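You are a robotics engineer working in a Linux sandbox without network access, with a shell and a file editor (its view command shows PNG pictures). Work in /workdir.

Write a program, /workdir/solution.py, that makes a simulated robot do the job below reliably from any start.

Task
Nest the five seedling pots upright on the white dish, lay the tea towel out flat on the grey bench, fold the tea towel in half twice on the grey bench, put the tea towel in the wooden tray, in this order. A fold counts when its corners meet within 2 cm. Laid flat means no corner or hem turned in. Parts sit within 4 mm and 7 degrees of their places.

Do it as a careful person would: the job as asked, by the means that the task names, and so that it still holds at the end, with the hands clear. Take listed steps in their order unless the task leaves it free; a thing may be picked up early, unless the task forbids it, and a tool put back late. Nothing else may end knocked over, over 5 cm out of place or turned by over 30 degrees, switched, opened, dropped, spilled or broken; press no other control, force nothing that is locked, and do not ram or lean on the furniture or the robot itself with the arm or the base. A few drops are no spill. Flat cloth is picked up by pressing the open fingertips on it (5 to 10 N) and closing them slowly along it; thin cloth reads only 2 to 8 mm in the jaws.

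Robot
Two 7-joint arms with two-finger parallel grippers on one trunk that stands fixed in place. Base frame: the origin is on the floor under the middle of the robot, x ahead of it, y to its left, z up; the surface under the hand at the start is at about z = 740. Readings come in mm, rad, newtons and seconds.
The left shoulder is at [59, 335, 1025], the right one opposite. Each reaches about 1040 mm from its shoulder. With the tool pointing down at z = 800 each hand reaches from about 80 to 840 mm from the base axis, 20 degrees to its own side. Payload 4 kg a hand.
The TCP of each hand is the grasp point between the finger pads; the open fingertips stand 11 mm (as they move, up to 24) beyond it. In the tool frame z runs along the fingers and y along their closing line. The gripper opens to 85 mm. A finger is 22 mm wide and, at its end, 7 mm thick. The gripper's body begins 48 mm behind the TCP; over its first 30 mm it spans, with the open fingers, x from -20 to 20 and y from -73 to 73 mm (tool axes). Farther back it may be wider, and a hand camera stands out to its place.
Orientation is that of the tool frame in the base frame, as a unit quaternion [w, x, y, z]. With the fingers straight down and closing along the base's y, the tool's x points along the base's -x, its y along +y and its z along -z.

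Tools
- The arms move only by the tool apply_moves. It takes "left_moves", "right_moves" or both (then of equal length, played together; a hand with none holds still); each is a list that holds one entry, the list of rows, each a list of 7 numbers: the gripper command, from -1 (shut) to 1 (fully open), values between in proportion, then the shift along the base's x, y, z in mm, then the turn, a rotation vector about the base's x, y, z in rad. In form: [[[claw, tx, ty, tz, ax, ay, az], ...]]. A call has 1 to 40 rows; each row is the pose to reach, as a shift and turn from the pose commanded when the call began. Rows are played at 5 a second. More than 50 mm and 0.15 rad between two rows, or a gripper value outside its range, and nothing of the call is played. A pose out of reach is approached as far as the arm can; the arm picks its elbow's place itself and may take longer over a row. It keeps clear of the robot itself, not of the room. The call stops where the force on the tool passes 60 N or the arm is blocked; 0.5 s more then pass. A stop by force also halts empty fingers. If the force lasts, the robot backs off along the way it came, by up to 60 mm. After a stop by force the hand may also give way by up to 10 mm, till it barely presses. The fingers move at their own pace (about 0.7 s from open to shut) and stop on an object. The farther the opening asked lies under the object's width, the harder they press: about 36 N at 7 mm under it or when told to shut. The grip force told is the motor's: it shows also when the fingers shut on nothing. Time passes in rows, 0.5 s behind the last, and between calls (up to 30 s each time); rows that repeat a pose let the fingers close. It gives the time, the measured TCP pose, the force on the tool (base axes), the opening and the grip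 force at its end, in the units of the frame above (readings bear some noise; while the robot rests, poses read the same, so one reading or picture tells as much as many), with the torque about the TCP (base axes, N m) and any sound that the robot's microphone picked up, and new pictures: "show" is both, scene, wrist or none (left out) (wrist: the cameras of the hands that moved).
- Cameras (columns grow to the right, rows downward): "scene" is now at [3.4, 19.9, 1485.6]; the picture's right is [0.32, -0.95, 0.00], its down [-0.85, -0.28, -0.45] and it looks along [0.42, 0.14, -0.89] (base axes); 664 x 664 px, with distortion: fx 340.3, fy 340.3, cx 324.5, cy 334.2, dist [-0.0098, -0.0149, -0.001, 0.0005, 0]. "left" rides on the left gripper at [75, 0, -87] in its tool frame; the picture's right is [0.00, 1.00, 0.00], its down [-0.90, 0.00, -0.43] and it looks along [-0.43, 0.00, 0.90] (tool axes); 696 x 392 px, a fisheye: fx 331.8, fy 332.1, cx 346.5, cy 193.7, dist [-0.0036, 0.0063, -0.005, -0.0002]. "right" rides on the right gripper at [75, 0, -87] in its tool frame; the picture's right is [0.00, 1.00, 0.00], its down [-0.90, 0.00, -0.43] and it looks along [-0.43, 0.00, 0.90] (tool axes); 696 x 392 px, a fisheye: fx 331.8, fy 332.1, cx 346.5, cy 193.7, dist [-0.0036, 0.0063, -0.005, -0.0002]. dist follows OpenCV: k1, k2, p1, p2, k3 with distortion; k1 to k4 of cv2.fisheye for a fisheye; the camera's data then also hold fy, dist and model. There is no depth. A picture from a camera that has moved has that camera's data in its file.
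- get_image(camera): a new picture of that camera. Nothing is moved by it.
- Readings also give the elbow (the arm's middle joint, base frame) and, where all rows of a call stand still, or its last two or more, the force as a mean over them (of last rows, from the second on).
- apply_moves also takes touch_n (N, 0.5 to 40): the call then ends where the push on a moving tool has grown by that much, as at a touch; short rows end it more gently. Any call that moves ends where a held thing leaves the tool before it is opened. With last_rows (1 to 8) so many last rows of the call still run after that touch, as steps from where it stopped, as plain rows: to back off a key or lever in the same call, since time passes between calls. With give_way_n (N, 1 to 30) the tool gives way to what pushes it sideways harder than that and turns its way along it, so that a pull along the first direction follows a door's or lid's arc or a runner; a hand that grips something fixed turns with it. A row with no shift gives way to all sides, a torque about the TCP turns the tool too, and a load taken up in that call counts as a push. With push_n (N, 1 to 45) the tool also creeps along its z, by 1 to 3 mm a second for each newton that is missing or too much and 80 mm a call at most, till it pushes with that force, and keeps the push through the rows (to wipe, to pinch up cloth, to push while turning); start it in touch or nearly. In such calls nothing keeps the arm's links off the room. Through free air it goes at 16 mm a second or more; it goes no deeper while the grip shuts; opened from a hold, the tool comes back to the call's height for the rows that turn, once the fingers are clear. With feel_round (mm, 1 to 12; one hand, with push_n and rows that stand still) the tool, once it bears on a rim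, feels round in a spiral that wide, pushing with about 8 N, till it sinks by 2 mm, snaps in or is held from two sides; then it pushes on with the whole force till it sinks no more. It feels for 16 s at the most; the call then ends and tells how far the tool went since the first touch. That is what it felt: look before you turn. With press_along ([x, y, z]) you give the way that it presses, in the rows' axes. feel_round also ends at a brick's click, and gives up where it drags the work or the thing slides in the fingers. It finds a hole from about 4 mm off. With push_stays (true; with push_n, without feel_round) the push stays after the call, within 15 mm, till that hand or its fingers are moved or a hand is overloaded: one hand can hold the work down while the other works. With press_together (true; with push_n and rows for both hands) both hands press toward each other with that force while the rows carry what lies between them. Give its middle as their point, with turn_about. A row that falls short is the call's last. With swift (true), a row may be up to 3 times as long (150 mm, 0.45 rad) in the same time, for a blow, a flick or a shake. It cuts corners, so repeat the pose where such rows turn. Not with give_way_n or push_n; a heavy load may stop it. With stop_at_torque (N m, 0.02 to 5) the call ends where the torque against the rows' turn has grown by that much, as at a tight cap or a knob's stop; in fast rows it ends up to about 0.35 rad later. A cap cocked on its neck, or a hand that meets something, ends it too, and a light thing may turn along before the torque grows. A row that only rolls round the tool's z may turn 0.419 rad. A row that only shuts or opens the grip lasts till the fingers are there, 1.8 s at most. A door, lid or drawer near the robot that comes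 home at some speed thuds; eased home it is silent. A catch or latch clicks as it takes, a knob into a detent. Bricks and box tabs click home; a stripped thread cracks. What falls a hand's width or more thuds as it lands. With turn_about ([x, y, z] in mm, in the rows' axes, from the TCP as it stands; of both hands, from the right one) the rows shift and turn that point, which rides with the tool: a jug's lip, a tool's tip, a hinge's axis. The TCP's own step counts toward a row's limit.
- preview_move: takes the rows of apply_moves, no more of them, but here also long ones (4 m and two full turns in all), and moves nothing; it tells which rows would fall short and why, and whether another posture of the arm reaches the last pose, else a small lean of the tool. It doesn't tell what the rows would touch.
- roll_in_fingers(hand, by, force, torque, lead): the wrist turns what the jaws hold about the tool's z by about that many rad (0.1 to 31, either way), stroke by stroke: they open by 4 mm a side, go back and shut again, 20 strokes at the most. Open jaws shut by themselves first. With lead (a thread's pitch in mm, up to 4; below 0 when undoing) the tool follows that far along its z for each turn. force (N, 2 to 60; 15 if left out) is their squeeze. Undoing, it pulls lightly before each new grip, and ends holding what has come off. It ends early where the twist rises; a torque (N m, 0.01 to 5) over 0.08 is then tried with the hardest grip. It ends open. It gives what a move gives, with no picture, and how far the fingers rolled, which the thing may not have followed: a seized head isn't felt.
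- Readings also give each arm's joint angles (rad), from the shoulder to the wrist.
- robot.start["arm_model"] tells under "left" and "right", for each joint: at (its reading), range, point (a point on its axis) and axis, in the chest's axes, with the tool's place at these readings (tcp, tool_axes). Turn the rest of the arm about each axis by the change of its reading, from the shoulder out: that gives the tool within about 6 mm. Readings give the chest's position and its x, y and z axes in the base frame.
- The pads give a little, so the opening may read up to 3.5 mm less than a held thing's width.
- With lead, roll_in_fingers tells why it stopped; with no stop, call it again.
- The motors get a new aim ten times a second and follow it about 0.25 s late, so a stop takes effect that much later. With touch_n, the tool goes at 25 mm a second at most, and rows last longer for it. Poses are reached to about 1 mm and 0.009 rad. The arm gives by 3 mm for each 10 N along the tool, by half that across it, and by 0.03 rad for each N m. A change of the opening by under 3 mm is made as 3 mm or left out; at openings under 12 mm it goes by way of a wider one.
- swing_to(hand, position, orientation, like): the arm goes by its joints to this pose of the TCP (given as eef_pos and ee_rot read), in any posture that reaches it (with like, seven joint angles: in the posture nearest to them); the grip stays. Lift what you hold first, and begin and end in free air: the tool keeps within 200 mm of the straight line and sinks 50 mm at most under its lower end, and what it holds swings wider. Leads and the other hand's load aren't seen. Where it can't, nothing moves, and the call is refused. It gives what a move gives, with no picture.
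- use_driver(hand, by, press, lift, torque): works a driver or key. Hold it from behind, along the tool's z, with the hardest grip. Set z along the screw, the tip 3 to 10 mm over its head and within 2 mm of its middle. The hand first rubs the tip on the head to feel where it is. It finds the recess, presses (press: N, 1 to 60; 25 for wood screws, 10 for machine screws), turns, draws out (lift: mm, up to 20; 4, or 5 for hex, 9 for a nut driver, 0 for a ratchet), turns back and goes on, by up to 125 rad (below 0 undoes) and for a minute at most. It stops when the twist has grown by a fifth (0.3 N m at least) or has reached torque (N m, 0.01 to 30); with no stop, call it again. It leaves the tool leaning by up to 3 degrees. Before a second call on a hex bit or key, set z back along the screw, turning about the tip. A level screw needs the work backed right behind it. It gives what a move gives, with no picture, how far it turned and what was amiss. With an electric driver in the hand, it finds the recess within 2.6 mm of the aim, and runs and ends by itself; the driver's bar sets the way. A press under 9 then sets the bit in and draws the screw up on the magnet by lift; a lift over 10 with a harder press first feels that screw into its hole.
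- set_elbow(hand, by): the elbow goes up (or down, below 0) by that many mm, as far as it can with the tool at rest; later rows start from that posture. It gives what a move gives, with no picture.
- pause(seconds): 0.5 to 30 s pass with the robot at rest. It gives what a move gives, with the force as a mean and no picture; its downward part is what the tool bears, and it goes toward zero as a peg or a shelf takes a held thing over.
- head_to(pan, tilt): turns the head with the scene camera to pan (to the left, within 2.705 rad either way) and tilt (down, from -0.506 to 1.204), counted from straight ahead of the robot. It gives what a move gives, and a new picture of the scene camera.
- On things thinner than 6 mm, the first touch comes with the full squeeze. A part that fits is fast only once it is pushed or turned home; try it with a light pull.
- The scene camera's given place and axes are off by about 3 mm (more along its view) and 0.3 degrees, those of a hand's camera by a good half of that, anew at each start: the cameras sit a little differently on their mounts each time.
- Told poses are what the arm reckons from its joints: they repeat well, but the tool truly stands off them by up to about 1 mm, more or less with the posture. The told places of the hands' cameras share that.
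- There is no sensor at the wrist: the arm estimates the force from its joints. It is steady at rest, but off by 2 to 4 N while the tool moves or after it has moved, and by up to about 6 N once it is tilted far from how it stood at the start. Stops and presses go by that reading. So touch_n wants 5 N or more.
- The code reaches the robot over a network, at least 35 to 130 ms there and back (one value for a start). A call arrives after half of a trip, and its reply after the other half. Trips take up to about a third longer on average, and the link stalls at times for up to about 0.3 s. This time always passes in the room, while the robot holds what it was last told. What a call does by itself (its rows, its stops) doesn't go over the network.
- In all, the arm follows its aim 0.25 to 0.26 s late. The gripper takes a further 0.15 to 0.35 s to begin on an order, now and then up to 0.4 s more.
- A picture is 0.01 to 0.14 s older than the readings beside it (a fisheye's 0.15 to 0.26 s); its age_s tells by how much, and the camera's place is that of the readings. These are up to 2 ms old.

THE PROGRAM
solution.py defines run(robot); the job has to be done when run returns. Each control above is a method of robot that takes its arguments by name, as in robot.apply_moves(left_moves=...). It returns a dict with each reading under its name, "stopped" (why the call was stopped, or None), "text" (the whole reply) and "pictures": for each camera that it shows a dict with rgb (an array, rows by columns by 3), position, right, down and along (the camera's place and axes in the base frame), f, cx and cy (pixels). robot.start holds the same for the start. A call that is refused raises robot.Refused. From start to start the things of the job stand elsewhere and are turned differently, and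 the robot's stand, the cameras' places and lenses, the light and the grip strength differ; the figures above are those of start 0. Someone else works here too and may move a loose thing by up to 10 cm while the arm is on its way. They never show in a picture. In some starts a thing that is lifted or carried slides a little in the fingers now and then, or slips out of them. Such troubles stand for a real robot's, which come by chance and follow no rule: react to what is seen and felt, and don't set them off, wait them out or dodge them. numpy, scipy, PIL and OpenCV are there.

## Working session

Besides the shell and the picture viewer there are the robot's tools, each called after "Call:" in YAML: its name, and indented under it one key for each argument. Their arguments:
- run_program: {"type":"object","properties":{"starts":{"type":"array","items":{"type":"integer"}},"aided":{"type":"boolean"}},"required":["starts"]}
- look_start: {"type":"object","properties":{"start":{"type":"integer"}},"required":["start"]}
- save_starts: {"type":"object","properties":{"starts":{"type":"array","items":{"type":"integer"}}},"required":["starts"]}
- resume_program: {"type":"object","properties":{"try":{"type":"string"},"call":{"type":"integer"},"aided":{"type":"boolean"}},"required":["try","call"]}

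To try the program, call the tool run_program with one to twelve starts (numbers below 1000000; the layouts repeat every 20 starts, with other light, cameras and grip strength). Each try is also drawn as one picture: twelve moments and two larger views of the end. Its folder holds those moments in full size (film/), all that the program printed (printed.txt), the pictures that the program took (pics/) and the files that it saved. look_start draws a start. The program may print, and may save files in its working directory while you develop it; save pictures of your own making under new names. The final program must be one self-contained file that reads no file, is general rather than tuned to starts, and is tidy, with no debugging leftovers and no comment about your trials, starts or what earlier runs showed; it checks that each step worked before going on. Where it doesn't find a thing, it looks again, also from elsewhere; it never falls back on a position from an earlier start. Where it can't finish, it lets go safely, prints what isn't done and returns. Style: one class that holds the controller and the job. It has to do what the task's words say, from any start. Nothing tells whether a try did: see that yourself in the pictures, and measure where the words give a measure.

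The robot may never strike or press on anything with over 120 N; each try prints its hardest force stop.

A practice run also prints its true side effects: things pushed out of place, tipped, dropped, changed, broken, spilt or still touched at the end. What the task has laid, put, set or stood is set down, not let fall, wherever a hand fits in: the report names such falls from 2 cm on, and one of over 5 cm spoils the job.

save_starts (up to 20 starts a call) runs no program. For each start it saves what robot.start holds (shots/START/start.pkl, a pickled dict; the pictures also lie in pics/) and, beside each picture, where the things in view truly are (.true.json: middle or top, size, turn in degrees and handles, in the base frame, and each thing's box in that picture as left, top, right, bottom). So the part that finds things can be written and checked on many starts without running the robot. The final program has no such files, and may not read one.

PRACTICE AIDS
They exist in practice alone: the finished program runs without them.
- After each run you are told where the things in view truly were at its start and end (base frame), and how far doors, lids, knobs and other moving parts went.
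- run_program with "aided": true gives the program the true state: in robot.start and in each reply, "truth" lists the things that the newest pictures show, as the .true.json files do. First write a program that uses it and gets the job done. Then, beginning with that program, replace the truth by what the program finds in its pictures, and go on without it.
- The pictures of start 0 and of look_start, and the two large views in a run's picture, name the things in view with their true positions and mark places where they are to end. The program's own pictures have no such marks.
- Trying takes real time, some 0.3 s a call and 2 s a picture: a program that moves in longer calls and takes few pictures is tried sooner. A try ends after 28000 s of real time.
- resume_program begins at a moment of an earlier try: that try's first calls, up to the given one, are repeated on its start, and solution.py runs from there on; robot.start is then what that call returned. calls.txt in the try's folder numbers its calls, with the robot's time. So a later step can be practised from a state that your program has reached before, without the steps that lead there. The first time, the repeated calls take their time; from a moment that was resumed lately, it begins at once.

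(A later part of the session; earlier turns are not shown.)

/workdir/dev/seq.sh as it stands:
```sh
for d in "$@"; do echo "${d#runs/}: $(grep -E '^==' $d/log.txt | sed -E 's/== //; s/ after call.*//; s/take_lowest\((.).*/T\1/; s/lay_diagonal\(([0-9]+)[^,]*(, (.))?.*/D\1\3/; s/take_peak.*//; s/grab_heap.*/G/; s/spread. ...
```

Call:
run_program:
  starts: [80,82,83,84,89,90,92,93,94,97,81,88]
  aided: true

```text
start 80: the program ran to its end; ended at 830 s after 422 calls; force stops 0; side effects: none; picture: runs/023_start80/film.png
truly, at the start (base frame, mm): white dish middle [507.0, 508.0, 746.0], turned -81.0 degrees; seedling pot middle [267.0, 610.0, 768.0], turned -66.0 degrees; seedling pot middle [284.0, 511.0, 768.0], turned -86.0 degrees; seedling pot middle [355.0, 600.0, 768.0], turned -85.0 degrees; seedling pot middle [400.0, 497.0, 768.0], turned -69.0 degrees; seedling pot middle [490.0, 595.0, 768.0], turned -90.0 degrees; tea towel middle [448.0, 157.0, 766.0], its own corners [[466.0, 305.0, 741.0], [388.0, 157.0, 743.0], [527.0, 68.0, 741.0], [435.0, 153.0, 816.0]], 20% lying open; grey bench top [580.0, 180.0, 740.0], turned 90.0 degrees; linen tray top [392.0, -193.0, 746.0], turned -81.0 degrees; wooden tray middle [392.0, -193.0, 755.0], turned -81.0 degrees
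truly, at the end (base frame, mm): white dish middle [507.0, 508.0, 746.0], turned -81.0 degrees; seedling pot middle [267.0, 610.0, 768.0], turned -66.0 degrees; seedling pot middle [298.0, 532.0, 768.0], turned -66.0 degrees; seedling pot middle [355.0, 600.0, 768.0], turned -85.0 degrees; seedling pot middle [400.0, 497.0, 768.0], turned -69.0 degrees; seedling pot middle [490.0, 595.0, 768.0], turned -90.0 degrees; tea towel middle [395.0, -186.0, 752.0], its own corners [[509.0, -85.0, 747.0], [499.0, -102.0, 749.0], [472.0, -71.0, 753.0], [486.0, -100.0, 766.0]], 26% lying open; grey bench top [580.0, 180.0, 740.0], turned 90.0 degrees; linen tray top [392.0, -193.0, 746.0], turned -81.0 degrees
Starting the towel again: done
Starting the towel again: done
   job.work()
    ~~~~~~~~^^
  File "solution.py", line 1056, in work
    self.handle_towel()
    ~~~~~~~~~~~~~~~~~^^
  File "solution.py", line 1049, in handle_towel
    self.let_go()
    ~~~~~~~~~~~^^
  File "solution.py", line 1205, in let_go
    raise RuntimeError("enough")
RuntimeError: enough

start 82: the program ran to its end; ended at 666 s after 351 calls; force stops 0; side effects: none; picture: runs/023_start82/film.png
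truly, at the start (base frame, mm): white dish middle [516.0, 462.0, 746.0], turned -72.0 degrees; seedling pot middle [278.0, 589.0, 768.0], turned -87.0 degrees; seedling pot middle [291.0, 503.0, 768.0], turned -110.0 degrees; seedling pot middle [407.0, 607.0, 768.0], turned -84.0 degrees; seedling pot middle [382.0, 470.0, 768.0], turned -76.0 degrees; seedling pot middle [490.0, 595.0, 768.0], turned -90.0 degrees; tea towel middle [448.0, 157.0, 766.0], its own corners [[466.0, 305.0, 741.0], [388.0, 157.0, 743.0], [527.0, 68.0, 741.0], [435.0, 153.0, 816.0]], 20% lying open; grey bench top [580.0, 180.0, 740.0], turned 90.0 degrees; linen tray top [477.0, -170.0, 746.0], turned -72.0 degrees; wooden tray middle [477.0, -170.0, 755.0], turned -72.0 degrees
truly, at the end (base frame, mm): white dish middle [516.0, 462.0, 746.0], turned -72.0 degrees; seedling pot middle [278.0, 589.0, 768.0], turned -87.0 degrees; seedling pot middle [314.0, 521.0, 768.0], turned -99.0 degrees; seedling pot middle [407.0, 607.0, 768.0], turned -84.0 degrees; seedling pot middle [382.0, 470.0, 768.0], turned -76.0 degrees; seedling pot middle [490.0, 595.0, 768.0], turned -90.0 degrees; tea towel middle [283.0, 126.0, 750.0], its own corners [[369.0, 270.0, 741.0], [248.0, -143.0, 743.0], [434.0, -12.0, 745.0], [206.0, 397.0, 747.0]], 42% lying open; grey bench top [580.0, 180.0, 740.0], turned 90.0 degrees; linen tray top [477.0, -170.0, 746.0], turned -72.0 degrees
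Starting the towel again: done
Starting the towel again: a corner of the towel does not show
   job.work()
    ~~~~~~~~^^
  File "solution.py", line 1056, in work
    self.handle_towel()
    ~~~~~~~~~~~~~~~~~^^
  File "solution.py", line 1049, in handle_towel
    self.let_go()
    ~~~~~~~~~~~^^
  File "solution.py", line 1205, in let_go
    raise RuntimeError("enough")
RuntimeError: enough

start 83: the program ran to its end; ended at 857 s after 459 calls; force stops 0; side effects: none; picture: runs/023_start83/film.png
truly, at the start (base frame, mm): white dish middle [514.0, 488.0, 746.0], turned -100.0 degrees; seedling pot middle [300.0, 631.0, 768.0], turned -81.0 degrees; seedling pot middle [278.0, 513.0, 768.0], turned -97.0 degrees; seedling pot middle [401.0, 613.0, 768.0], turned -110.0 degrees; seedling pot middle [380.0, 501.0, 768.0], turned -79.0 degrees; seedling pot middle [483.0, 583.0, 768.0], turned -88.0 degrees; tea towel middle [448.0, 157.0, 766.0], its own corners [[466.0, 305.0, 741.0], [388.0, 157.0, 743.0], [527.0, 68.0, 741.0], [435.0, 153.0, 816.0]], 20% lying open; grey bench top [580.0, 180.0, 740.0], turned 90.0 degrees; linen tray top [470.0, -206.0, 746.0], turned -68.0 degrees; wooden tray middle [470.0, -206.0, 755.0], turned -68.0 degrees
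truly, at the end (base frame, mm): white dish middle [514.0, 488.0, 746.0], turned -100.0 degrees; seedling pot middle [300.0, 631.0, 768.0], turned -81.0 degrees; seedling pot middle [290.0, 532.0, 768.0], turned -70.0 degrees; seedling pot middle [401.0, 613.0, 768.0], turned -110.0 degrees; seedling pot middle [380.0, 501.0, 768.0], turned -79.0 degrees; seedling pot middle [483.0, 583.0, 768.0], turned -88.0 degrees; tea towel middle [479.0, -200.0, 751.0], its own corners [[550.0, -74.0, 751.0], [553.0, -75.0, 747.0], [563.0, -84.0, 754.0], [562.0, -88.0, 751.0]], 25% lying open; grey bench top [580.0, 180.0, 740.0], turned 90.0 degrees; linen tray top [470.0, -206.0, 746.0], turned -68.0 degrees; wooden tray middle [470.0, -206.0, 755.0], turned -68.0 degrees
Starting the towel again: done
Starting the towel again: done
   job.work()
    ~~~~~~~~^^
  File "solution.py", line 1056, in work
    self.handle_towel()
    ~~~~~~~~~~~~~~~~~^^
  File "solution.py", line 1049, in handle_towel
    self.let_go()
    ~~~~~~~~~~~^^
  File "solution.py", line 1205, in let_go
    raise RuntimeError("enough")
RuntimeError: enough

start 84: the program ran to its end; ended at 639 s after 335 calls; force stops 0; side effects: none; picture: runs/023_start84/film.png
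truly, at the start (base frame, mm): white dish middle [510.0, 474.0, 746.0], turned -116.0 degrees; seedling pot middle [275.0, 618.0, 768.0], turned -79.0 degrees; seedling pot middle [282.0, 508.0, 768.0], turned -96.0 degrees; seedling pot middle [380.0, 598.0, 768.0], turned -64.0 degrees; seedling pot middle [407.0, 502.0, 768.0], turned -88.0 degrees; seedling pot middle [480.0, 590.0, 768.0], turned -127.0 degrees; tea towel middle [448.0, 157.0, 766.0], its own corners [[466.0, 305.0, 741.0], [388.0, 156.0, 743.0], [527.0, 67.0, 741.0], [435.0, 152.0, 816.0]], 20% lying open; grey bench top [580.0, 180.0, 740.0], turned 90.0 degrees; linen tray top [413.0, -221.0, 746.0], turned -112.0 degrees; wooden tray middle [413.0, -221.0, 755.0], turned -112.0 degrees
truly, at the end (base frame, mm): white dish middle [510.0, 474.0, 746.0], turned -116.0 degrees; seedling pot middle [275.0, 618.0, 768.0], turned -79.0 degrees; seedling pot middle [299.0, 531.0, 768.0], turned -75.0 degrees; seedling pot middle [380.0, 598.0, 768.0], turned -64.0 degrees; seedling pot middle [407.0, 502.0, 768.0], turned -88.0 degrees; seedling pot middle [480.0, 590.0, 768.0], turned -127.0 degrees; tea towel middle [411.0, -213.0, 750.0], its own corners [[554.0, -186.0, 747.0], [552.0, -178.0, 754.0], [532.0, -151.0, 770.0], [545.0, -190.0, 755.0]], 27% lying open; grey bench top [580.0, 180.0, 740.0], turned 90.0 degrees; linen tray top [413.0, -221.0, 746.0], turned -112.0 degrees; wooden tray middle [413.0, -221.0, 755.0], turned -112.0 degrees
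Starting the towel again: a place is out of reach
Starting the towel again: done
   job.work()
    ~~~~~~~~^^
  File "solution.py", line 1056, in work
    self.handle_towel()
    ~~~~~~~~~~~~~~~~~^^
  File "solution.py", line 1049, in handle_towel
    self.let_go()
    ~~~~~~~~~~~^^
  File "solution.py", line 1205, in let_go
    raise RuntimeError("enough")
RuntimeError: enough

start 89: the program ran to its end; ended at 655 s after 385 calls; force stops 0; side effects: none; picture: runs/023_start89/film.png
truly, at the start (base frame, mm): white dish middle [508.0, 472.0, 746.0], turned -96.0 degrees; seedling pot middle [272.0, 582.0, 768.0], turned -109.0 degrees; seedling pot middle [290.0, 500.0, 768.0], turned -90.0 degrees; seedling pot middle [376.0, 601.0, 768.0], turned -86.0 degrees; seedling pot middle [377.0, 475.0, 768.0], turned -80.0 degrees; seedling pot middle [480.0, 599.0, 768.0], turned -95.0 degrees; tea towel middle [448.0, 157.0, 766.0], its own corners [[466.0, 305.0, 741.0], [388.0, 157.0, 743.0], [527.0, 68.0, 741.0], [435.0, 153.0, 816.0]], 20% lying open; grey bench top [580.0, 180.0, 740.0], turned 90.0 degrees; linen tray top [414.0, -227.0, 746.0], turned -103.0 degrees; wooden tray middle [414.0, -227.0, 755.0], turned -103.0 degrees
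truly, at the end (base frame, mm): white dish middle [508.0, 472.0, 746.0], turned -96.0 degrees; seedling pot middle [272.0, 582.0, 768.0], turned -109.0 degrees; seedling pot middle [335.0, 527.0, 768.0], turned -90.0 degrees; seedling pot middle [375.0, 601.0, 768.0], turned -86.0 degrees; seedling pot middle [377.0, 475.0, 768.0], turned -80.0 degrees; seedling pot middle [480.0, 599.0, 768.0], turned -95.0 degrees; tea towel middle [491.0, 180.0, 762.0], its own corners [[528.0, 110.0, 779.0], [529.0, 158.0, 741.0], [463.0, 177.0, 741.0], [367.0, 194.0, 741.0]], 16% lying open; linen tray top [414.0, -227.0, 746.0], turned -103.0 degrees; wooden tray middle [414.0, -227.0, 755.0], turned -103.0 degrees
Starting the towel again: a corner of the towel does not show
Starting the towel again: a corner of the towel does not show
Starting the towel again: a place is out of reach
   job.work()
    ~~~~~~~~^^
  File "solution.py", line 1056, in work
    self.handle_towel()
    ~~~~~~~~~~~~~~~~~^^
  File "solution.py", line 1049, in handle_towel
    self.let_go()
    ~~~~~~~~~~~^^
  File "solution.py", line 1205, in let_go
    raise RuntimeError("enough")
RuntimeError: enough

start 90: the program ran to its end; ended at 878 s after 466 calls; force stops 0; side effects: none; picture: runs/023_start90/film.png
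truly, at the start (base frame, mm): white dish middle [512.0, 497.0, 746.0], turned -107.0 degrees; seedling pot middle [298.0, 580.0, 768.0], turned -74.0 degrees; seedling pot middle [281.0, 494.0, 768.0], turned -89.0 degrees; seedling pot middle [401.0, 599.0, 768.0], turned -96.0 degrees; seedling pot middle [391.0, 511.0, 768.0], turned -80.0 degrees; seedling pot middle [490.0, 595.0, 768.0], turned -90.0 degrees; tea towel middle [448.0, 157.0, 766.0], its own corners [[466.0, 305.0, 741.0], [388.0, 156.0, 743.0], [527.0, 67.0, 741.0], [435.0, 152.0, 816.0]], 20% lying open; grey bench top [580.0, 180.0, 740.0], turned 90.0 degrees; linen tray top [406.0, -212.0, 746.0], turned -87.0 degrees; wooden tray middle [406.0, -212.0, 755.0], turned -87.0 degrees
truly, at the end (base frame, mm): white dish middle [512.0, 497.0, 746.0], turned -107.0 degrees; seedling pot middle [298.0, 580.0, 768.0], turned -74.0 degrees; seedling pot middle [314.0, 512.0, 764.0], turned -75.0 degrees; seedling pot middle [401.0, 599.0, 768.0], turned -96.0 degrees; seedling pot middle [391.0, 511.0, 768.0], turned -80.0 degrees; seedling pot middle [490.0, 595.0, 768.0], turned -90.0 degrees; tea towel middle [451.0, 190.0, 741.0], its own corners [[208.0, 21.0, 754.0], [688.0, 14.0, 741.0], [699.0, 361.0, 741.0], [204.0, 363.0, 741.0]], 100% lying open; grey bench top [580.0, 180.0, 740.0], turned 90.0 degrees; linen tray top [406.0, -212.0, 746.0], turned -87.0 degrees; wooden tray middle [406.0, -212.0, 755.0], turned -87.0 degrees
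Starting the towel again: done
Starting the towel again: the towel slipped out
Starting the towel again: the towel does not lie flat
   job.work()
    ~~~~~~~~^^
  File "solution.py", line 1056, in work
    self.handle_towel()
    ~~~~~~~~~~~~~~~~~^^
  File "solution.py", line 1049, in handle_towel
    self.let_go()
    ~~~~~~~~~~~^^
  File "solution.py", line 1205, in let_go
    raise RuntimeError("enough")
RuntimeError: enough

start 92: the program ran to its end; ended at 680 s after 380 calls; force stops 0; side effects: none; picture: runs/023_start92/film.png
truly, at the start (base frame, mm): white dish middle [508.0, 472.0, 746.0], turned -90.0 degrees; seedling pot middle [308.0, 633.0, 768.0], turned -78.0 degrees; seedling pot middle [280.0, 522.0, 768.0], turned -65.0 degrees; seedling pot middle [401.0, 580.0, 768.0], turned -93.0 degrees; seedling pot middle [405.0, 486.0, 768.0], turned -83.0 degrees; seedling pot middle [492.0, 583.0, 768.0], turned -102.0 degrees; tea towel middle [448.0, 157.0, 766.0], its own corners [[466.0, 305.0, 741.0], [388.0, 157.0, 743.0], [527.0, 68.0, 741.0], [435.0, 153.0, 816.0]], 20% lying open; grey bench top [580.0, 180.0, 740.0], turned 90.0 degrees; linen tray top [489.0, -127.0, 746.0], turned -79.0 degrees; wooden tray middle [489.0, -127.0, 755.0], turned -79.0 degrees
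truly, at the end (base frame, mm): white dish middle [508.0, 472.0, 746.0], turned -90.0 degrees; seedling pot middle [284.0, 530.0, 768.0], turned -53.0 degrees; seedling pot middle [401.0, 580.0, 768.0], turned -93.0 degrees; seedling pot middle [405.0, 486.0, 768.0], turned -83.0 degrees; seedling pot middle [492.0, 583.0, 768.0], turned -102.0 degrees; tea towel middle [495.0, 250.0, 764.0], its own corners [[387.0, 182.0, 741.0], [595.0, 235.0, 742.0], [423.0, 265.0, 741.0], [546.0, 213.0, 747.0]], 16% lying open; grey bench top [580.0, 180.0, 740.0], turned 90.0 degrees; linen tray top [489.0, -127.0, 746.0], turned -79.0 degrees
Starting the towel again: a pose is out of reach
Starting the towel again: a pose is out of reach
Starting the towel again: a pose is out of reach
Starting the towel again: a pose is out of reach
   job.work()
    ~~~~~~~~^^
  File "solution.py", line 1056, in work
    self.handle_towel()
    ~~~~~~~~~~~~~~~~~^^
  File "solution.py", line 1049, in handle_towel
    self.let_go()
    ~~~~~~~~~~~^^
  File "solution.py", line 1205, in let_go
    raise RuntimeError("enough")
RuntimeError: enough

start 93: the program ran to its end; ended at 652 s after 328 calls; force stops 0; side effects: none; picture: runs/023_start93/film.png
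truly, at the start (base frame, mm): white dish middle [506.0, 463.0, 746.0], turned -71.0 degrees; seedling pot middle [268.0, 621.0, 768.0], turned -99.0 degrees; seedling pot middle [285.0, 520.0, 768.0], turned -97.0 degrees; seedling pot middle [380.0, 618.0, 768.0], turned -111.0 degrees; seedling pot middle [387.0, 501.0, 768.0], turned -69.0 degrees; seedling pot middle [483.0, 596.0, 768.0], turned -84.0 degrees; tea towel middle [448.0, 157.0, 766.0], its own corners [[466.0, 305.0, 741.0], [388.0, 157.0, 743.0], [527.0, 68.0, 741.0], [435.0, 153.0, 816.0]], 20% lying open; grey bench top [580.0, 180.0, 740.0], turned 90.0 degrees; linen tray top [454.0, -137.0, 746.0], turned -74.0 degrees; wooden tray middle [454.0, -137.0, 755.0], turned -74.0 degrees
truly, at the end (base frame, mm): white dish middle [506.0, 463.0, 746.0], turned -71.0 degrees; seedling pot middle [387.0, 501.0, 768.0], turned -69.0 degrees; seedling pot middle [483.0, 596.0, 768.0], turned -84.0 degrees; tea towel middle [300.0, 188.0, 746.0], its own corners [[423.0, 64.0, 741.0], [214.0, 473.0, 743.0], [500.0, 283.0, 741.0], [244.0, -82.0, 758.0]], 56% lying open; grey bench top [580.0, 180.0, 740.0], turned 90.0 degrees; linen tray top [454.0, -137.0, 746.0], turned -74.0 degrees
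Starting the towel again: a pose is out of reach
Starting the towel again: a pose is out of reach
Starting the towel again: a pose is out of reach
Starting the towel again: a pose is out of reach
   job.work()
    ~~~~~~~~^^
  File "solution.py", line 1056, in work
    self.handle_towel()
    ~~~~~~~~~~~~~~~~~^^
  File "solution.py", line 1049, in handle_towel
    self.let_go()
    ~~~~~~~~~~~^^
  File "solution.py", line 1205, in let_go
    raise RuntimeError("enough")
RuntimeError: enough

start 94: the program ran to its end; ended at 734 s after 382 calls; force stops 0; side effects: none; picture: runs/023_start94/film.png
truly, at the start (base frame, mm): white dish middle [504.0, 429.0, 746.0], turned -94.0 degrees; seedling pot middle [267.0, 541.0, 768.0], turned -121.0 degrees; seedling pot middle [292.0, 450.0, 768.0], turned -83.0 degrees; seedling pot middle [394.0, 567.0, 768.0], turned -93.0 degrees; seedling pot middle [405.0, 480.0, 768.0], turned -63.0 degrees; seedling pot middle [490.0, 545.0, 768.0], turned -90.0 degrees; tea towel middle [448.0, 107.0, 766.0], its own corners [[466.0, 255.0, 741.0], [388.0, 106.0, 743.0], [527.0, 17.0, 741.0], [435.0, 102.0, 816.0]], 20% lying open; grey bench top [580.0, 130.0, 740.0], turned 90.0 degrees; linen tray top [415.0, -197.0, 746.0], turned -116.0 degrees; wooden tray middle [415.0, -197.0, 755.0], turned -116.0 degrees
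truly, at the end (base frame, mm): white dish middle [504.0, 429.0, 746.0], turned -94.0 degrees; seedling pot middle [267.0, 541.0, 768.0], turned -121.0 degrees; seedling pot middle [330.0, 461.0, 768.0], turned -87.0 degrees; seedling pot middle [394.0, 567.0, 768.0], turned -93.0 degrees; seedling pot middle [405.0, 480.0, 768.0], turned -63.0 degrees; seedling pot middle [490.0, 545.0, 768.0], turned -90.0 degrees; tea towel middle [406.0, -190.0, 751.0], its own corners [[546.0, -158.0, 755.0], [544.0, -173.0, 762.0], [548.0, -158.0, 747.0], [546.0, -158.0, 751.0]], 25% lying open; grey bench top [580.0, 130.0, 740.0], turned 90.0 degrees; linen tray top [415.0, -197.0, 746.0], turned -116.0 degrees
Starting the towel again: the towel's far hem does not show
Starting the towel again: done
   job.work()
    ~~~~~~~~^^
  File "solution.py", line 1056, in work
    self.handle_towel()
    ~~~~~~~~~~~~~~~~~^^
  File "solution.py", line 1049, in handle_towel
    self.let_go()
    ~~~~~~~~~~~^^
  File "solution.py", line 1205, in let_go
    raise RuntimeError("enough")
RuntimeError: enough

start 97: the program ran to its end; ended at 850 s after 429 calls; force stops 0; side effects: none; picture: runs/023_start97/film.png
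truly, at the start (base frame, mm): white dish middle [510.0, 482.0, 746.0], turned -95.0 degrees; seedling pot middle [271.0, 582.0, 768.0], turned -69.0 degrees; seedling pot middle [290.0, 492.0, 768.0], turned -88.0 degrees; seedling pot middle [398.0, 606.0, 768.0], turned -83.0 degrees; seedling pot middle [413.0, 498.0, 768.0], turned -93.0 degrees; seedling pot middle [491.0, 592.0, 768.0], turned -74.0 degrees; tea towel middle [448.0, 157.0, 766.0], its own corners [[466.0, 305.0, 741.0], [388.0, 157.0, 743.0], [527.0, 68.0, 741.0], [435.0, 153.0, 816.0]], 20% lying open; grey bench top [580.0, 180.0, 740.0], turned 90.0 degrees; linen tray top [408.0, -139.0, 746.0], turned -92.0 degrees; wooden tray middle [408.0, -139.0, 755.0], turned -92.0 degrees
truly, at the end (base frame, mm): white dish middle [510.0, 482.0, 746.0], turned -95.0 degrees; seedling pot middle [271.0, 582.0, 768.0], turned -69.0 degrees; seedling pot middle [338.0, 511.0, 768.0], turned -88.0 degrees; seedling pot middle [398.0, 606.0, 768.0], turned -83.0 degrees; seedling pot middle [413.0, 498.0, 768.0], turned -93.0 degrees; seedling pot middle [491.0, 592.0, 768.0], turned -74.0 degrees; tea towel middle [411.0, -126.0, 750.0], its own corners [[539.0, -45.0, 752.0], [533.0, -45.0, 755.0], [516.0, -41.0, 752.0], [528.0, -63.0, 756.0]], 26% lying open; grey bench top [580.0, 180.0, 740.0], turned 90.0 degrees; linen tray top [408.0, -139.0, 746.0], turned -92.0 degrees
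Starting the towel again: done
Starting the towel again: done
   job.work()
    ~~~~~~~~^^
  File "solution.py", line 1056, in work
    self.handle_towel()
    ~~~~~~~~~~~~~~~~~^^
  File "solution.py", line 1049, in handle_towel
    self.let_go()
    ~~~~~~~~~~~^^
  File "solution.py", line 1205, in let_go
    raise RuntimeError("enough")
RuntimeError: enough

start 81: the program ran to its end; ended at 698 s after 346 calls; force stops 0; side effects: none; picture: runs/023_start81/film.png
truly, at the start (base frame, mm): white dish middle [506.0, 419.0, 746.0], turned -80.0 degrees; seedling pot middle [268.0, 535.0, 768.0], turned -103.0 degrees; seedling pot middle [279.0, 438.0, 768.0], turned -97.0 degrees; seedling pot middle [386.0, 573.0, 768.0], turned -80.0 degrees; seedling pot middle [390.0, 477.0, 768.0], turned -77.0 degrees; seedling pot middle [491.0, 543.0, 768.0], turned -118.0 degrees; tea towel middle [448.0, 107.0, 766.0], its own corners [[466.0, 255.0, 741.0], [388.0, 107.0, 743.0], [527.0, 18.0, 741.0], [435.0, 103.0, 816.0]], 20% lying open; grey bench top [580.0, 130.0, 740.0], turned 90.0 degrees; linen tray top [488.0, -188.0, 746.0], turned -71.0 degrees; wooden tray middle [488.0, -188.0, 755.0], turned -71.0 degrees
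truly, at the end (base frame, mm): white dish middle [506.0, 419.0, 746.0], turned -80.0 degrees; seedling pot middle [268.0, 535.0, 768.0], turned -103.0 degrees; seedling pot middle [285.0, 448.0, 768.0], turned -165.0 degrees; seedling pot middle [386.0, 573.0, 768.0], turned -80.0 degrees; seedling pot middle [390.0, 477.0, 768.0], turned -77.0 degrees; seedling pot middle [491.0, 543.0, 768.0], turned -118.0 degrees; tea towel middle [370.0, -22.0, 747.0], its own corners [[442.0, 104.0, 744.0], [440.0, 95.0, 750.0], [447.0, 98.0, 742.0], [444.0, 103.0, 743.0]], 24% lying open; grey bench top [580.0, 130.0, 740.0], turned 90.0 degrees; linen tray top [488.0, -188.0, 746.0], turned -71.0 degrees
Starting the towel again: stopped in row 1 (right hand): the arm was blocked (forearm on the robot's body); the commanded pose is now the measured one
Starting the towel again: the towel slipped out
   job.work()
    ~~~~~~~~^^
  File "solution.py", line 1056, in work
    self.handle_towel()
    ~~~~~~~~~~~~~~~~~^^
  File "solution.py", line 1049, in handle_towel
    self.let_go()
    ~~~~~~~~~~~^^
  File "solution.py", line 1205, in let_go
    raise RuntimeError("enough")
RuntimeError: enough

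start 88: the program ran to its end; ended at 750 s after 383 calls; force stops 0; side effects: none; picture: runs/023_start88/film.png
truly, at the start (base frame, mm): white dish middle [498.0, 548.0, 746.0], turned -69.0 degrees; seedling pot middle [262.0, 690.0, 768.0], turned -88.0 degrees; seedling pot middle [289.0, 597.0, 768.0], turned -92.0 degrees; seedling pot middle [373.0, 691.0, 768.0], turned -118.0 degrees; seedling pot middle [387.0, 593.0, 768.0], turned -86.0 degrees; seedling pot middle [487.0, 679.0, 768.0], turned -88.0 degrees; tea towel middle [448.0, 257.0, 766.0], its own corners [[466.0, 405.0, 741.0], [388.0, 257.0, 743.0], [527.0, 168.0, 741.0], [435.0, 253.0, 816.0]], 20% lying open; grey bench top [580.0, 280.0, 740.0], turned 90.0 degrees; linen tray top [422.0, -31.0, 746.0], turned -75.0 degrees; wooden tray middle [422.0, -31.0, 755.0], turned -75.0 degrees
truly, at the end (base frame, mm): white dish middle [498.0, 548.0, 746.0], turned -69.0 degrees; seedling pot middle [262.0, 690.0, 768.0], turned -88.0 degrees; seedling pot middle [289.0, 597.0, 768.0], turned -92.0 degrees; seedling pot middle [373.0, 691.0, 768.0], turned -118.0 degrees; seedling pot middle [387.0, 593.0, 768.0], turned -86.0 degrees; seedling pot middle [487.0, 679.0, 768.0], turned -88.0 degrees; tea towel middle [491.0, 277.0, 742.0], its own corners [[247.0, 454.0, 741.0], [743.0, 436.0, 749.0], [725.0, 104.0, 741.0], [241.0, 111.0, 741.0]], 97% lying open; grey bench top [580.0, 280.0, 740.0], turned 90.0 degrees; linen tray top [422.0, -31.0, 746.0], turned -75.0 degrees
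Starting the towel again: a corner of the towel does not show
Starting the towel again: bad second fold
Starting the towel again: the towel does not lie flat
   job.work()
    ~~~~~~~~^^
  File "solution.py", line 1056, in work
    self.handle_towel()
    ~~~~~~~~~~~~~~~~~^^
  File "solution.py", line 1049, in handle_towel
    self.let_go()
    ~~~~~~~~~~~^^
  File "solution.py", line 1205, in let_go
    raise RuntimeError("enough")
RuntimeError: enough
```

```bash
cd /workdir; bash dev/seq.sh runs/023_*; grep -E "^RES|^SHUT|^CHECK False|^TROUBLE" runs/023_start*/log.txt | sed 's/runs.023_start//; s/.log.txt//' | cut -c1-260
```

```text
023_start80: G Tl Tr D548l Tl D564r S F1 F2 ST [ done] G Tl Tr D574l Tl D572r S F1 F2 ST [ done] 
023_start81: G Tl Tr D555l Tl D574r S [ stopped in row 1 (right hand): the arm was blocked (forearm on the robot's body); the commanded pose is now the measured one] G Tl Tr Tl D586l Tl D536r S F1 F2 ST [ the towel slipped out] 
023_start82: G Tl Tr D559l Tl D564r S F1 F2 ST [ done] G Tl Tr Tl D577l Tl D556r [ a corner of the towel does not show] 
023_start83: G Tl Tr Tl Tr D539l Tl D576r S F1 F2 ST [ done] G Tl Tr Tl D564l Tl D577r S F1 F2 ST [ done] 
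023_start84: G Tl Tr Tl Tr D523l Tl D548r [ a place is out of reach] G Tl Tr D547l Tl D594r S F1 F2 ST [ done] 
023_start88: G Tl Tr Tl D559l [ a corner of the towel does not show] G Tl Tr D570l Tl D564r S F1 F2 [ bad second fold] G Tl Tr D564l Tl D573r S [ the towel does not lie flat] 
023_start89: G Tl Tr Tl Tr D571l [ a corner of the towel does not show] G Tl Tr Tl Tr Tl D477l [ a corner of the towel does not show] G Tl Tr Tl D557l Tl D534r [ a place is out of reach] 
023_start90: G Tl Tr D569l Tl D574r S F1 F2 ST [ done] G Tl [ the towel slipped out] G Tl Tr Tl Tr Tl D558l Tl D549r S [ the towel does not lie flat] 
023_start92: G Tl Tr D583l [ a pose is out of reach] G Tl Tr [ a pose is out of reach] G Tl Tr Tl D593l [ a pose is out of reach] G Tl Tr D554l [ a pose is out of reach] 
023_start93: G Tl Tr D555l [ a pose is out of reach] G Tl Tr D578l [ a pose is out of reach] G Tl Tr D552l [ a pose is out of reach] G Tl Tr D569l [ a pose is out of reach] 
023_start94: G Tl Tr Tl Tr D557l Tl D587r S [ the towel's far hem does not show] G Tl Tr D554l Tl D563r S F1 F2 ST [ done] 
023_start97: G Tl Tr D555l Tl D550r S F1 F2 ST [ done] G Tl Tr Tl D570l Tl D511r S F1 F2 ST [ done] 
80:RES1 bias 0 True (3.0-6.0j, 6.0-8.0j) top (539.0+58.0j, 536.0+404.0j) pinch off -0.50
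80:SHUT2 85 5.2 6.0 moved (4.0-39.0j, 6.0-40.0j, 1.0+29.0j, 0.0+34.0j)
80:RES2 85 -0.1 spread 21.0 (0.0+0.0j, -7.0+19.8j, -7.1+18.8j, -3.6+13.5j) z [748. 746. 745. 743.] corner 135.6+62.5j crease 5.3-90.2j <-2.9
80:SHUT3 5.6 8.0
80:RES3 85 -0.1 spread 16.1 (0.0+0.0j, -5.6+15.1j, -2.8+13.6j, 3.1+12.7j) z [754. 752. 752. 749.] corner 112.9+76.9j crease 2.9-86.0j <3.2
80:RES1 bias 4 False (15.0-13.0j, 2.0-5.0j) top (533.0+55.0j, 534.0+401.0j) pinch off -3.00
80:SHUT2 80 4.0 6.4 moved (3.0-39.0j, 4.0-39.0j, 2.0+36.0j, 1.0+37.0j)
80:CHECK False the corners of the second fold do not meet quality 0.80 end 469.8+161.2j left (3.50, 16.5) right (-2.50, 5.50)
80:RES2 80 -0.55 spread 31.4 (0.0+0.0j, -1.7+31.4j, 10.5+14.0j, 20.1+10.0j) z [756. 748. 741. 741.] corner 110.7+65.3j crease -0.7-90.3j <-4.5
80:SHUT3 13.6 7.6
80:RES3 80 -0.55 spread 41.1 (0.0+0.0j, -9.2+30.9j, 12.5-4.1j, 25.1+11.1j) z [766. 753. 749. 747.] corner 105.7+77.2j crease -2.2-76.3j <2.6
81:CHECK False the first fold is not in the middle quality 0.74 end 469.2+373.5j first 491.3+363.2j reach ()
81:RES1 bias 4 True (-3.0+1.0j, -12.0+1.0j) top (533.0+31.0j, 510.0+376.0j) pinch off -1.31
81:SHUT2 80 6.7 4.5 moved (7.0-38.0j, 8.0-38.0j, -1.0+35.0j, 0.0+35.0j)
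81:RES2 80 -0.55 spread 9.49 (0.0+0.0j, 4.9+8.1j, 6.6+6.7j, 6.1-0.3j) z [749. 744. 743. 742.] corner 112.7+79.7j crease 39.7-89.8j <-0.3
81:SHUT3 0.0 4.5
82:CHECK False the corners of the first fold do not meet quality 1.00 end 527.3+59.5j first 527.5+60.0j reach ((-2.50, 2.50), (-2.50, -1.50))
82:RES1 bias 4 False (2.0+3.0j, 3.0+1.0j) top (536.0+59.0j, 536.0+404.0j) pinch off 1.50
82:SHUT2 80 4.5 4.5 moved (3.0-34.0j, 4.0-34.0j, 2.0+35.0j, 2.0+36.0j)
82:RES2 80 -0.55 spread 12.1 (0.0+0.0j, -2.5+2.6j, -4.9+6.1j, -2.2-5.7j) z [748. 747. 741. 741.] corner 130.4+83.1j crease 6.7-89.4j <-0.4
82:SHUT3 6.6 3.5
82:RES3 80 -0.55 spread 18.7 (0.0+0.0j, -5.1+3.7j, 0.8+18.7j, 0.8+18.7j) z [754. 753. 749. 747.] corner 119.0+76.2j crease -4.5-72.1j <-2.1
83:RES1 bias 0 True (1.0-9.0j, 3.0-6.0j) top (536.0+53.0j, 537.0+401.0j) pinch off -0.75
83:SHUT2 85 4.5 6.8 moved (0.0-38.0j, -1.0-29.0j, -2.0+28.0j, -2.0+34.0j)
83:RES2 85 -0.1 spread 21.2 (0.0+0.0j, -3.8+13.4j, 8.8+18.4j, 11.7+17.7j) z [747. 747. 750. 741.] corner 117.1+59.8j crease 5.1-93.1j <-0.1
83:SHUT3 8.0 13.2
83:RES3 85 -0.1 spread 36.7 (0.0+0.0j, -2.5+15.1j, 16.4+24.6j, 23.3+28.3j) z [754. 753. 760. 747.] corner 111.8+55.9j crease -1.4-80.7j <-2.3
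83:RES1 bias 4 True (0.0+4.0j, 4.0+2.0j) top (534.0+59.0j, 537.0+404.0j) pinch off -1.50
83:SHUT2 80 4.8 6.8 moved (6.0-39.0j, 7.0-38.0j, -1.0+36.0j, -2.0+35.0j)
83:RES2 80 -0.55 spread 13.9 (0.0+0.0j, -2.2-0.5j, -11.6+7.1j, -13.4-3.8j) z [752. 750. 743. 741.] corner 119.0+82.0j crease 5.0-93.1j <1.2
83:SHUT3 6.8 11.2
83:RES3 80 -0.55 spread 18.4 (0.0+0.0j, -2.4-3.3j, -8.4+14.1j, -5.9+12.1j) z [754. 751. 751. 747.] corner 127.4+76.3j crease 5.7-83.8j <-0.4
84:RES1 bias 4 False (1.0-5.0j, 3.0-4.0j) top (535.0+53.0j, 535.0+400.0j) pinch off 0.25
84:SHUT2 80 3.5 6.6 moved (0.0-39.0j, -7.0-17.0j, -1.0+29.0j, 0.0+34.0j)
84:CHECK False the corners of the second fold do not meet quality 0.94 end 631.6+82.8j left (9.50, 33.5) right (-0.50, 1.50)
84:RES2 80 -0.55 spread 48.8 (0.0+0.0j, -23.5+42.4j, -4.0+7.2j, -2.6-1.7j) z [747. 745. 746. 741.] corner 127.4+77.5j crease 3.2-86.6j <-1.8
84:SHUT3 4.3 5.9
84:CHECK False the corners of the second fold do not meet quality 0.92 end 542.7-172.6j left (-0.50, 21.5) right (0.50, 5.50)
84:RES3 80 -0.55 spread 41.3 (0.0+0.0j, -26.8+31.1j, 1.9+13.8j, 6.8+7.1j) z [755. 770. 754. 747.] corner 115.6+75.9j crease 1.0-84.5j <1.4
88:RES1 bias 0 False (1.0-7.0j, 3.0-7.0j) top (536.0+128.0j, 536.0+476.0j) pinch off 0.74
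88:SHUT2 85 4.4 7.2 moved (-2.0-39.0j, -2.0-37.0j, 4.0+36.0j, 4.0+36.0j)
88:CHECK False the corners of the second fold do not meet quality 0.81 end 423.4+345.0j left (7.50, 0.50) right (-31.5, 30.5)
88:RES2 85 -0.1 spread 60.9 (0.0+0.0j, -20.4+28.9j, 32.1+9.7j, 35.2+4.1j) z [746. 744. 748. 741.] corner 94.2+73.7j crease 3.2-89.2j <-7.2
90:RES1 bias 0 False (2.0+2.0j, 0.0+0.0j) top (536.0+60.0j, 533.0+405.0j) pinch off -1.50
90:SHUT2 80 4.8 5.1 moved (4.0-38.0j, 4.0-38.0j, 1.0+35.0j, 0.0+35.0j)
90:RES2 80 -0.55 spread 18.2 (0.0+0.0j, 0.0+0.0j, 0.3+8.0j, 2.6-10.1j) z [757. 757. 742. 741.] corner 125.6+80.6j crease 4.0-87.5j <0.4
90:SHUT3 9.2 8.5
90:RES3 80 -0.55 spread 16.8 (0.0+0.0j, 0.0+0.0j, -4.1+16.3j, -2.2+14.1j) z [762. 762. 749. 747.] corner 121.7+70.2j crease -0.5-85.4j <2.4
94:RES1 bias 0 True (2.0-6.0j, 2.0-7.0j) top (533.0+24.0j, 536.0+371.0j) pinch off 1.96
94:SHUT2 85 6.4 5.3 moved (4.0-45.0j, 4.0-41.0j, 3.0+36.0j, 3.0+40.0j)
94:RES2 85 -0.1 spread 19.0 (0.0+0.0j, -5.4+18.2j, -3.3+14.7j, -1.2+11.1j) z [757. 748. 745. 741.] corner 131.1+66.2j crease 3.4-90.1j <-2.6
94:SHUT3 5.9 6.4
94:RES3 85 -0.1 spread 15.5 (0.0+0.0j, -4.7+14.4j, -4.7+14.4j, -2.9+15.3j) z [762. 755. 751. 747.] corner 117.2+74.5j crease 2.8-80.7j <1.7
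97:RES1 bias 0 False (3.0+2.0j, 2.0+1.0j) top (536.0+60.0j, 534.0+407.0j) pinch off -0.75
97:SHUT2 80 4.7 6.1 moved (4.0-37.0j, 5.0-37.0j, 2.0+35.0j, -1.0+34.0j)
97:CHECK False the corners of the second fold do not meet quality 0.96 end 545.3+206.9j left (3.50, 16.5) right (5.50, 2.50)
97:RES2 80 -0.1 spread 30.9 (0.0+0.0j, -6.1+4.8j, -15.5+20.6j, -1.8-7.0j) z [752. 745. 741. 743.] corner 130.3+84.6j crease 6.5-89.0j <0.9
97:SHUT3 7.6 13.3
97:CHECK False the corners of the second fold do not meet quality 0.97 end 540.1-58.9j left (1.50, 11.5) right (5.50, 5.50)
97:RES3 80 -0.1 spread 23.8 (0.0+0.0j, -3.9-3.2j, -10.8+19.6j, -4.2+4.8j) z [758. 754. 747. 749.] corner 133.2+74.6j crease -7.4-74.5j <-5.9
97:RES1 bias 0 False (4.0-9.0j, 9.0-10.0j) top (534.0+57.0j, 533.0+403.0j) pinch off -2.75
97:SHUT2 85 5.0 3.2 moved (-6.0-42.0j, -2.0-40.0j, 3.0+34.0j, 2.0+37.0j)
97:CHECK False the corners of the second fold do not meet quality 0.87 end 523.6+210.4j left (8.50, 7.50) right (-5.50, 14.5)
97:RES2 85 -0.55 spread 35.0 (0.0+0.0j, -8.5+18.8j, 13.8+6.4j, 22.0+1.6j) z [749. 746. 751. 746.] corner 104.6+77.2j crease 1.9-98.8j <-1.7
97:SHUT3 9.4 10.1
97:RES3 85 -0.55 spread 25.1 (0.0+0.0j, -12.9+21.5j, 4.3+18.2j, 10.3+18.4j) z [756. 752. 755. 752.] corner 113.0+79.8j crease -3.1-71.2j <0.6
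```

```bash
cd /workdir && for s in 92 93; do echo "--- $s"; grep -B7 -E "let_go.*out of reach" runs/023_start$s/log.txt | cut -c1-230; done
```

```text
--- 92
== lay_diagonal(583.4, left) after call 110
175s/652 lay_diagonal_787 | l 540.1+470.0j z1129.8 F[-1.4, -0.2, -1.3] gap 1.6 gf 20 | r 539.9-89.2j z1130.4 F[-1.7, -0.3, 0.5] gap 1.9 gf 20 
180s/668 lay_diagonal_788 | l 259.8+469.8j z799.3 F[0.4, -0.9, -1.5] gap 1.6 gf 20 | r 259.5-89.1j z800.0 F[-2.7, 1.4, 0.4] gap 1.9 gf 20 
181s/671 lay_diagonal_791 | l 260.0+469.4j z785.1 F[-1.6, -0.1, 0.1] gap 1.6 gf 20 
182s/676 lay_diagonal_792 | l 260.0+469.4j z785.3 F[-1.6, -0.2, 0.2] gap 60.0 gf 0 
184s/682 lay_diagonal_793 | l 260.1+520.2j z930.3 F[-0.5, -0.6, -1.4] gap 0.0 gf 16 
190s/699 take_peak_799 | l 374.5+355.6j z943.2 F[-1.0, -1.4, 0.8] gap 0.0 gf 16 MISS 79 
== let_go <run_path>.Trouble: a pose is out of reach
--
288s/1052 hand_over_759 | l 540.4+99.5j z1296.2 F[0.4, 0.5, -2.8] gap 85.1 gf 0 
289s/1058 hand_over_760 | l 539.4+200.5j z1296.1 F[-0.3, -0.4, -1.4] gap 85.1 gf 0 
292s/1068 park_486 | l 369.9+440.1j z1040.9 F[-0.6, 0.5, 0.1] gap 85.1 gf 0 
295s/1077 park_488 | l 449.5+560.2j z998.9 F[-0.1, 0.0, -0.3] gap 85.1 gf 0 
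== take_lowest(right) after call 168
297s/1084 hoist_710 | r 541.0-0.2j z1610.2 F[-3.4, -5.0, -1.4] gap 1.9 gf 20 
299s/1092 find_tip_716 | l 473.9+343.7j z964.4 F[-0.6, 0.1, -0.2] gap 85.1 gf 0 MISS 183 
== let_go <run_path>.Trouble: a pose is out of reach
--
447s/1597 take_lowest_742 | r 557.1-66.2j z965.5 F[-6.7, -2.5, -2.9] gap 85.1 gf 0 
453s/1612 take_lowest_743 | r 557.0-66.4j z965.7 F[-6.7, -2.4, -2.6] gap 2.9 gf 8 
456s/1622 take_lowest_745 | l 539.7+0.3j z1558.6 F[1.0, -0.7, -6.0] gap 3.5 gf 7 STOP stopped in row 16 (left hand): the force on the tool changed by as much as was asked; the 
460s/1634 take_lowest_747 | l 540.3+0.2j z1542.9 F[0.6, -0.1, -4.2] gap 3.2 gf 7 | r 557.0-66.0j z967.9 F[-3.8, -3.0, -1.8] gap 2.9 gf 8 
== take_peak(left, 593.2) after call 264
== lay_diagonal(593.2, left) after call 264
463s/1643 lay_diagonal_787 | l 539.3+199.9j z1367.3 F[-0.1, -1.2, -2.2] gap 3.2 gf 7 MISS 360 | r 549.2-80.7j z1039.6 F[-4.0, -2.8, -1.7] gap 2.9 gf 7 MISS 93 
== let_go <run_path>.Trouble: a pose is out of reach
--
== lay_diagonal(554.2, left) after call 363
626s/2212 lay_diagonal_787 | l 539.3+470.0j z1129.6 F[-0.2, -0.4, 0.0] gap 1.9 gf 20 | r 540.0-60.4j z1130.1 F[-1.9, -0.7, 1.7] gap 1.9 gf 20 
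631s/2228 lay_diagonal_788 | l 260.1+469.6j z800.0 F[-1.1, 0.5, -1.4] gap 1.9 gf 20 | r 260.1-60.8j z800.5 F[-2.5, -0.4, 0.9] gap 1.9 gf 20 
631s/2231 lay_diagonal_791 | l 260.5+469.7j z785.0 F[-1.6, 0.4, 0.9] gap 1.9 gf 20 
633s/2236 lay_diagonal_792 | l 260.5+469.7j z785.5 F[-1.2, 0.8, 0.5] gap 59.5 gf 0 
634s/2241 lay_diagonal_793 | l 260.1+519.6j z930.2 F[-1.0, -0.4, -0.8] gap 0.0 gf 10 
640s/2264 take_peak_799 | l 375.7+355.8j z943.8 F[-0.9, 1.1, -0.2] gap 0.0 gf 10 MISS 78 
== let_go <run_path>.Trouble: a pose is out of reach
--- 93
== lay_diagonal(555.4, left) after call 97
166s/621 lay_diagonal_787 | l 539.6+468.8j z1129.0 F[-0.5, -1.2, -0.5] gap 1.9 gf 29 | r 540.4-63.0j z1129.0 F[0.5, 1.0, 2.8] gap 1.9 gf 29 
170s/641 lay_diagonal_788 | l 259.9+468.3j z799.7 F[-1.8, -0.3, -1.0] gap 1.9 gf 28 | r 259.9-62.3j z800.6 F[-0.1, 0.7, 1.3] gap 1.9 gf 29 
171s/644 lay_diagonal_791 | l 259.8+467.9j z785.1 F[-0.3, -0.4, -0.4] gap 1.9 gf 29 
173s/649 lay_diagonal_792 | l 260.1+468.0j z785.1 F[-0.6, -0.6, 0.0] gap 60.4 gf 0 
175s/656 lay_diagonal_793 | l 259.9+518.5j z929.8 F[0.5, -0.3, -0.4] gap 0.0 gf 24 
180s/674 take_peak_799 | l 375.2+354.0j z944.3 F[-0.2, -1.6, 0.2] gap 0.0 gf 24 MISS 78 
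== let_go <run_path>.Trouble: a pose is out of reach
--
== lay_diagonal(578.0, left) after call 180
330s/1207 lay_diagonal_787 | l 540.0+468.8j z1129.0 F[-1.0, -1.9, -0.4] gap 1.9 gf 29 | r 540.4-85.3j z1130.8 F[-0.8, 1.7, 0.3] gap 1.9 gf 29 
335s/1225 lay_diagonal_788 | l 259.6+468.3j z800.3 F[-1.4, -0.9, -0.8] gap 1.9 gf 29 | r 259.2-85.0j z799.9 F[0.5, 1.2, 2.5] gap 1.9 gf 29 
335s/1228 lay_diagonal_791 | l 260.4+468.6j z784.4 F[-1.5, -0.6, 1.1] gap 1.9 gf 29 
337s/1232 lay_diagonal_792 | l 260.5+468.7j z784.5 F[-1.5, -0.7, 0.5] gap 60.0 gf 0 
339s/1238 lay_diagonal_793 | l 260.3+519.1j z929.6 F[0.4, -1.4, -1.0] gap 0.0 gf 23 
344s/1251 take_peak_799 | l 373.5+354.2j z943.7 F[-1.0, -0.9, -0.8] gap 0.0 gf 22 MISS 79 
== let_go <run_path>.Trouble: a pose is out of reach
--
== lay_diagonal(552.3, left) after call 248
469s/1680 lay_diagonal_787 | l 539.7+468.7j z1129.8 F[0.3, -0.4, -1.2] gap 1.9 gf 29 | r 540.8-59.4j z1129.6 F[1.1, 1.1, 0.4] gap 1.9 gf 29 
474s/1698 lay_diagonal_788 | l 259.8+468.8j z799.6 F[-0.7, -0.6, -1.1] gap 1.9 gf 28 | r 260.0-59.6j z800.3 F[1.2, 2.3, 0.6] gap 1.9 gf 29 
474s/1701 lay_diagonal_791 | l 260.1+468.5j z785.7 F[0.5, 0.0, -0.2] gap 1.9 gf 29 
476s/1707 lay_diagonal_792 | l 260.1+468.5j z785.9 F[0.1, 0.5, -0.1] gap 60.8 gf 0 
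478s/1712 lay_diagonal_793 | l 260.2+519.1j z929.4 F[-0.2, 1.2, -0.7] gap 0.0 gf 24 
483s/1731 take_peak_799 | l 374.4+354.3j z943.6 F[-1.7, -1.0, 1.3] gap 0.0 gf 24 MISS 78 
== let_go <run_path>.Trouble: a pose is out of reach
--
== lay_diagonal(569.1, left) after call 313
612s/2175 lay_diagonal_787 | l 539.9+468.6j z1130.0 F[-0.7, -1.8, -1.5] gap 1.5 gf 29 | r 540.1-76.7j z1130.3 F[0.2, 0.7, 1.3] gap 1.9 gf 29 
616s/2192 lay_diagonal_788 | l 259.6+468.9j z799.6 F[-1.2, -0.8, 0.5] gap 1.5 gf 28 | r 260.2-76.4j z799.5 F[0.4, 2.2, 1.6] gap 1.9 gf 29 
617s/2195 lay_diagonal_791 | l 259.4+469.1j z784.9 F[-0.3, -1.1, -0.5] gap 1.5 gf 29 
618s/2200 lay_diagonal_792 | l 259.9+468.9j z785.1 F[-2.0, 0.6, -1.4] gap 60.0 gf 0 
620s/2207 lay_diagonal_793 | l 259.5+518.8j z929.8 F[-1.7, 0.2, 0.3] gap 0.0 gf 21 
626s/2228 take_peak_799 | l 373.9+354.8j z943.6 F[-3.1, -2.3, 0.3] gap 0.0 gf 21 MISS 79 
== let_go <run_path>.Trouble: a pose is out of reach
```

```bash
cd /workdir && for s in 84 89 81 90; do echo "--- $s"; grep -B5 -E "let_go.*(out of reach|stopped|slipped)" runs/023_start$s/log.txt | cut -c1-230; done
```

```text
--- 84
234s/840 lay_diagonal_793 | r 259.3-214.5j z930.4 F[-0.4, -2.2, -1.1] gap 0.0 gf 17 
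237s/848 take_peak_799 | r 420.6+181.9j z949.2 F[1.1, -1.4, 2.1] gap 0.0 gf 18 
    s040_take_peak_800_right [[441, -16, 741], [246, 380, 793], [518, 227, 741], [261, -173, 746]] open 0.56
      find_stripes -> (496.3+191.9j, <-123.9, 1.00)
      find_corner -> (520.1+227.3j, <-123.9, True, True)
== let_go <run_path>.Trouble: a place is out of reach
--- 89
619s/2327 lay_diagonal_793 | r 259.8-200.2j z930.6 F[-0.4, 1.7, 0.0] gap 0.0 gf 20 
622s/2336 take_peak_799 | r 419.5+181.0j z948.7 F[1.7, -1.0, 0.4] gap 0.0 gf 24 
    s112_take_peak_800_right [[478, 254, 741], [240, -159, 741], [407, -33, 744], [258, 366, 799]] open 0.54
      find_stripes -> (474.1+248.9j, <-121.1, 1.00)
      find_corner -> (477.4+254.5j, <-121.1, False, True)
== let_go <run_path>.Trouble: a place is out of reach
--- 81
270s/1036 slide_833 | l 321.9+280.0j z748.8 F[-1.8, -0.3, 0.2] gap 0.0 gf 21 | r 320.7+69.5j z749.1 F[-0.9, -2.7, -1.1] gap 0.0 gf 21 
272s/1038 bear_down_665 | l 321.4+279.8j z743.7 F[-2.0, -1.0, 0.7] gap 0.0 gf 21 | r 321.0+69.7j z741.3 F[0.6, -1.1, 1.8] gap 0.0 gf 21 
273s/1042 bear_down_665 | l 321.4+279.5j z741.3 F[-2.1, -0.9, 6.0] gap 0.0 gf 21 | r 321.1+69.8j z741.2 F[-0.3, -1.7, 5.7] gap 0.0 gf 21 
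276s/1051 slide_836 | l 236.0+280.0j z743.9 F[-2.3, -1.4, 1.7] gap 0.0 gf 22 | r 246.4+65.8j z741.4 F[-0.1, -0.1, -0.8] gap 0.0 gf 21 STOP stopped in row 11 (right hand): the arm was blocked (forearm on the robot's body); the com
276s/1053 slide_838 | l 235.8+280.0j z744.0 F[-2.4, -1.4, 1.3] gap 0.0 gf 21 MISS 56 | r 246.9+66.1j z741.6 F[0.0, 0.1, -1.0] gap 0.0 gf 21 MISS 58 STOP stopped in row 1 (right hand): the arm was blocked (forearm on the robot's bo
== let_go <run_path>.Trouble: stopped in row 1 (right hand): the arm was blocked (forearm on the robot's body); the commanded pose is now the measured one
--
674s/2348 bear_down_665 | l 562.0+35.4j z734.8 F[-2.0, -2.7, 8.7] gap 65.9 gf 3 | r 374.8-2.3j z735.3 F[-4.4, -6.6, 15.1] gap 67.2 gf 7 
677s/2357 bear_down_665 | l 562.6+32.4j z734.4 F[-2.5, -4.8, 12.3] gap 63.7 gf 5 | r 374.9-2.3j z735.5 F[-3.8, -5.4, 12.4] gap 66.9 gf 5 
680s/2374 stow_996 | l 557.5+62.1j z741.2 F[-0.2, -7.3, 13.8] gap 0.0 gf 20 | r 369.9+35.4j z743.5 F[-1.8, 1.4, 15.6] gap 4.5 gf 26 
SHUT3 0.0 4.5
684s/2388 stow_1000 | l 522.5+6.3j z782.7 F[-0.5, -0.5, -0.4] gap 0.0 gf 22 MISS 15 | r 343.9-70.7j z785.8 F[1.0, -0.4, -1.7] gap 3.8 gf 26 MISS 11 
== let_go <run_path>.Trouble: the towel slipped out
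--- 90
      lowest_tip -> (521.6, -26.5, 940.8)
444s/1491 take_lowest_742 | r 527.4-5.2j z961.4 F[-1.0, -2.2, 0.3] gap 85.3 gf 0 
446s/1498 take_lowest_743 | r 527.4-5.5j z961.8 F[-0.6, -1.5, -0.4] gap 2.4 gf 24 
450s/1520 take_lowest_745 | l 540.1-0.1j z1291.4 F[-0.5, 0.0, 0.8] gap 0.3 gf 2 STOP stopped in row 18 (left hand): the force on the tool changed by as much as was asked; the 
451s/1524 take_lowest_747 | l 539.5+0.1j z1276.1 F[-0.7, -0.7, 0.7] gap 0.0 gf 19 | r 527.8-5.3j z963.2 F[-0.9, -2.2, 1.5] gap 2.4 gf 24 
== let_go <run_path>.Trouble: the towel slipped out
```

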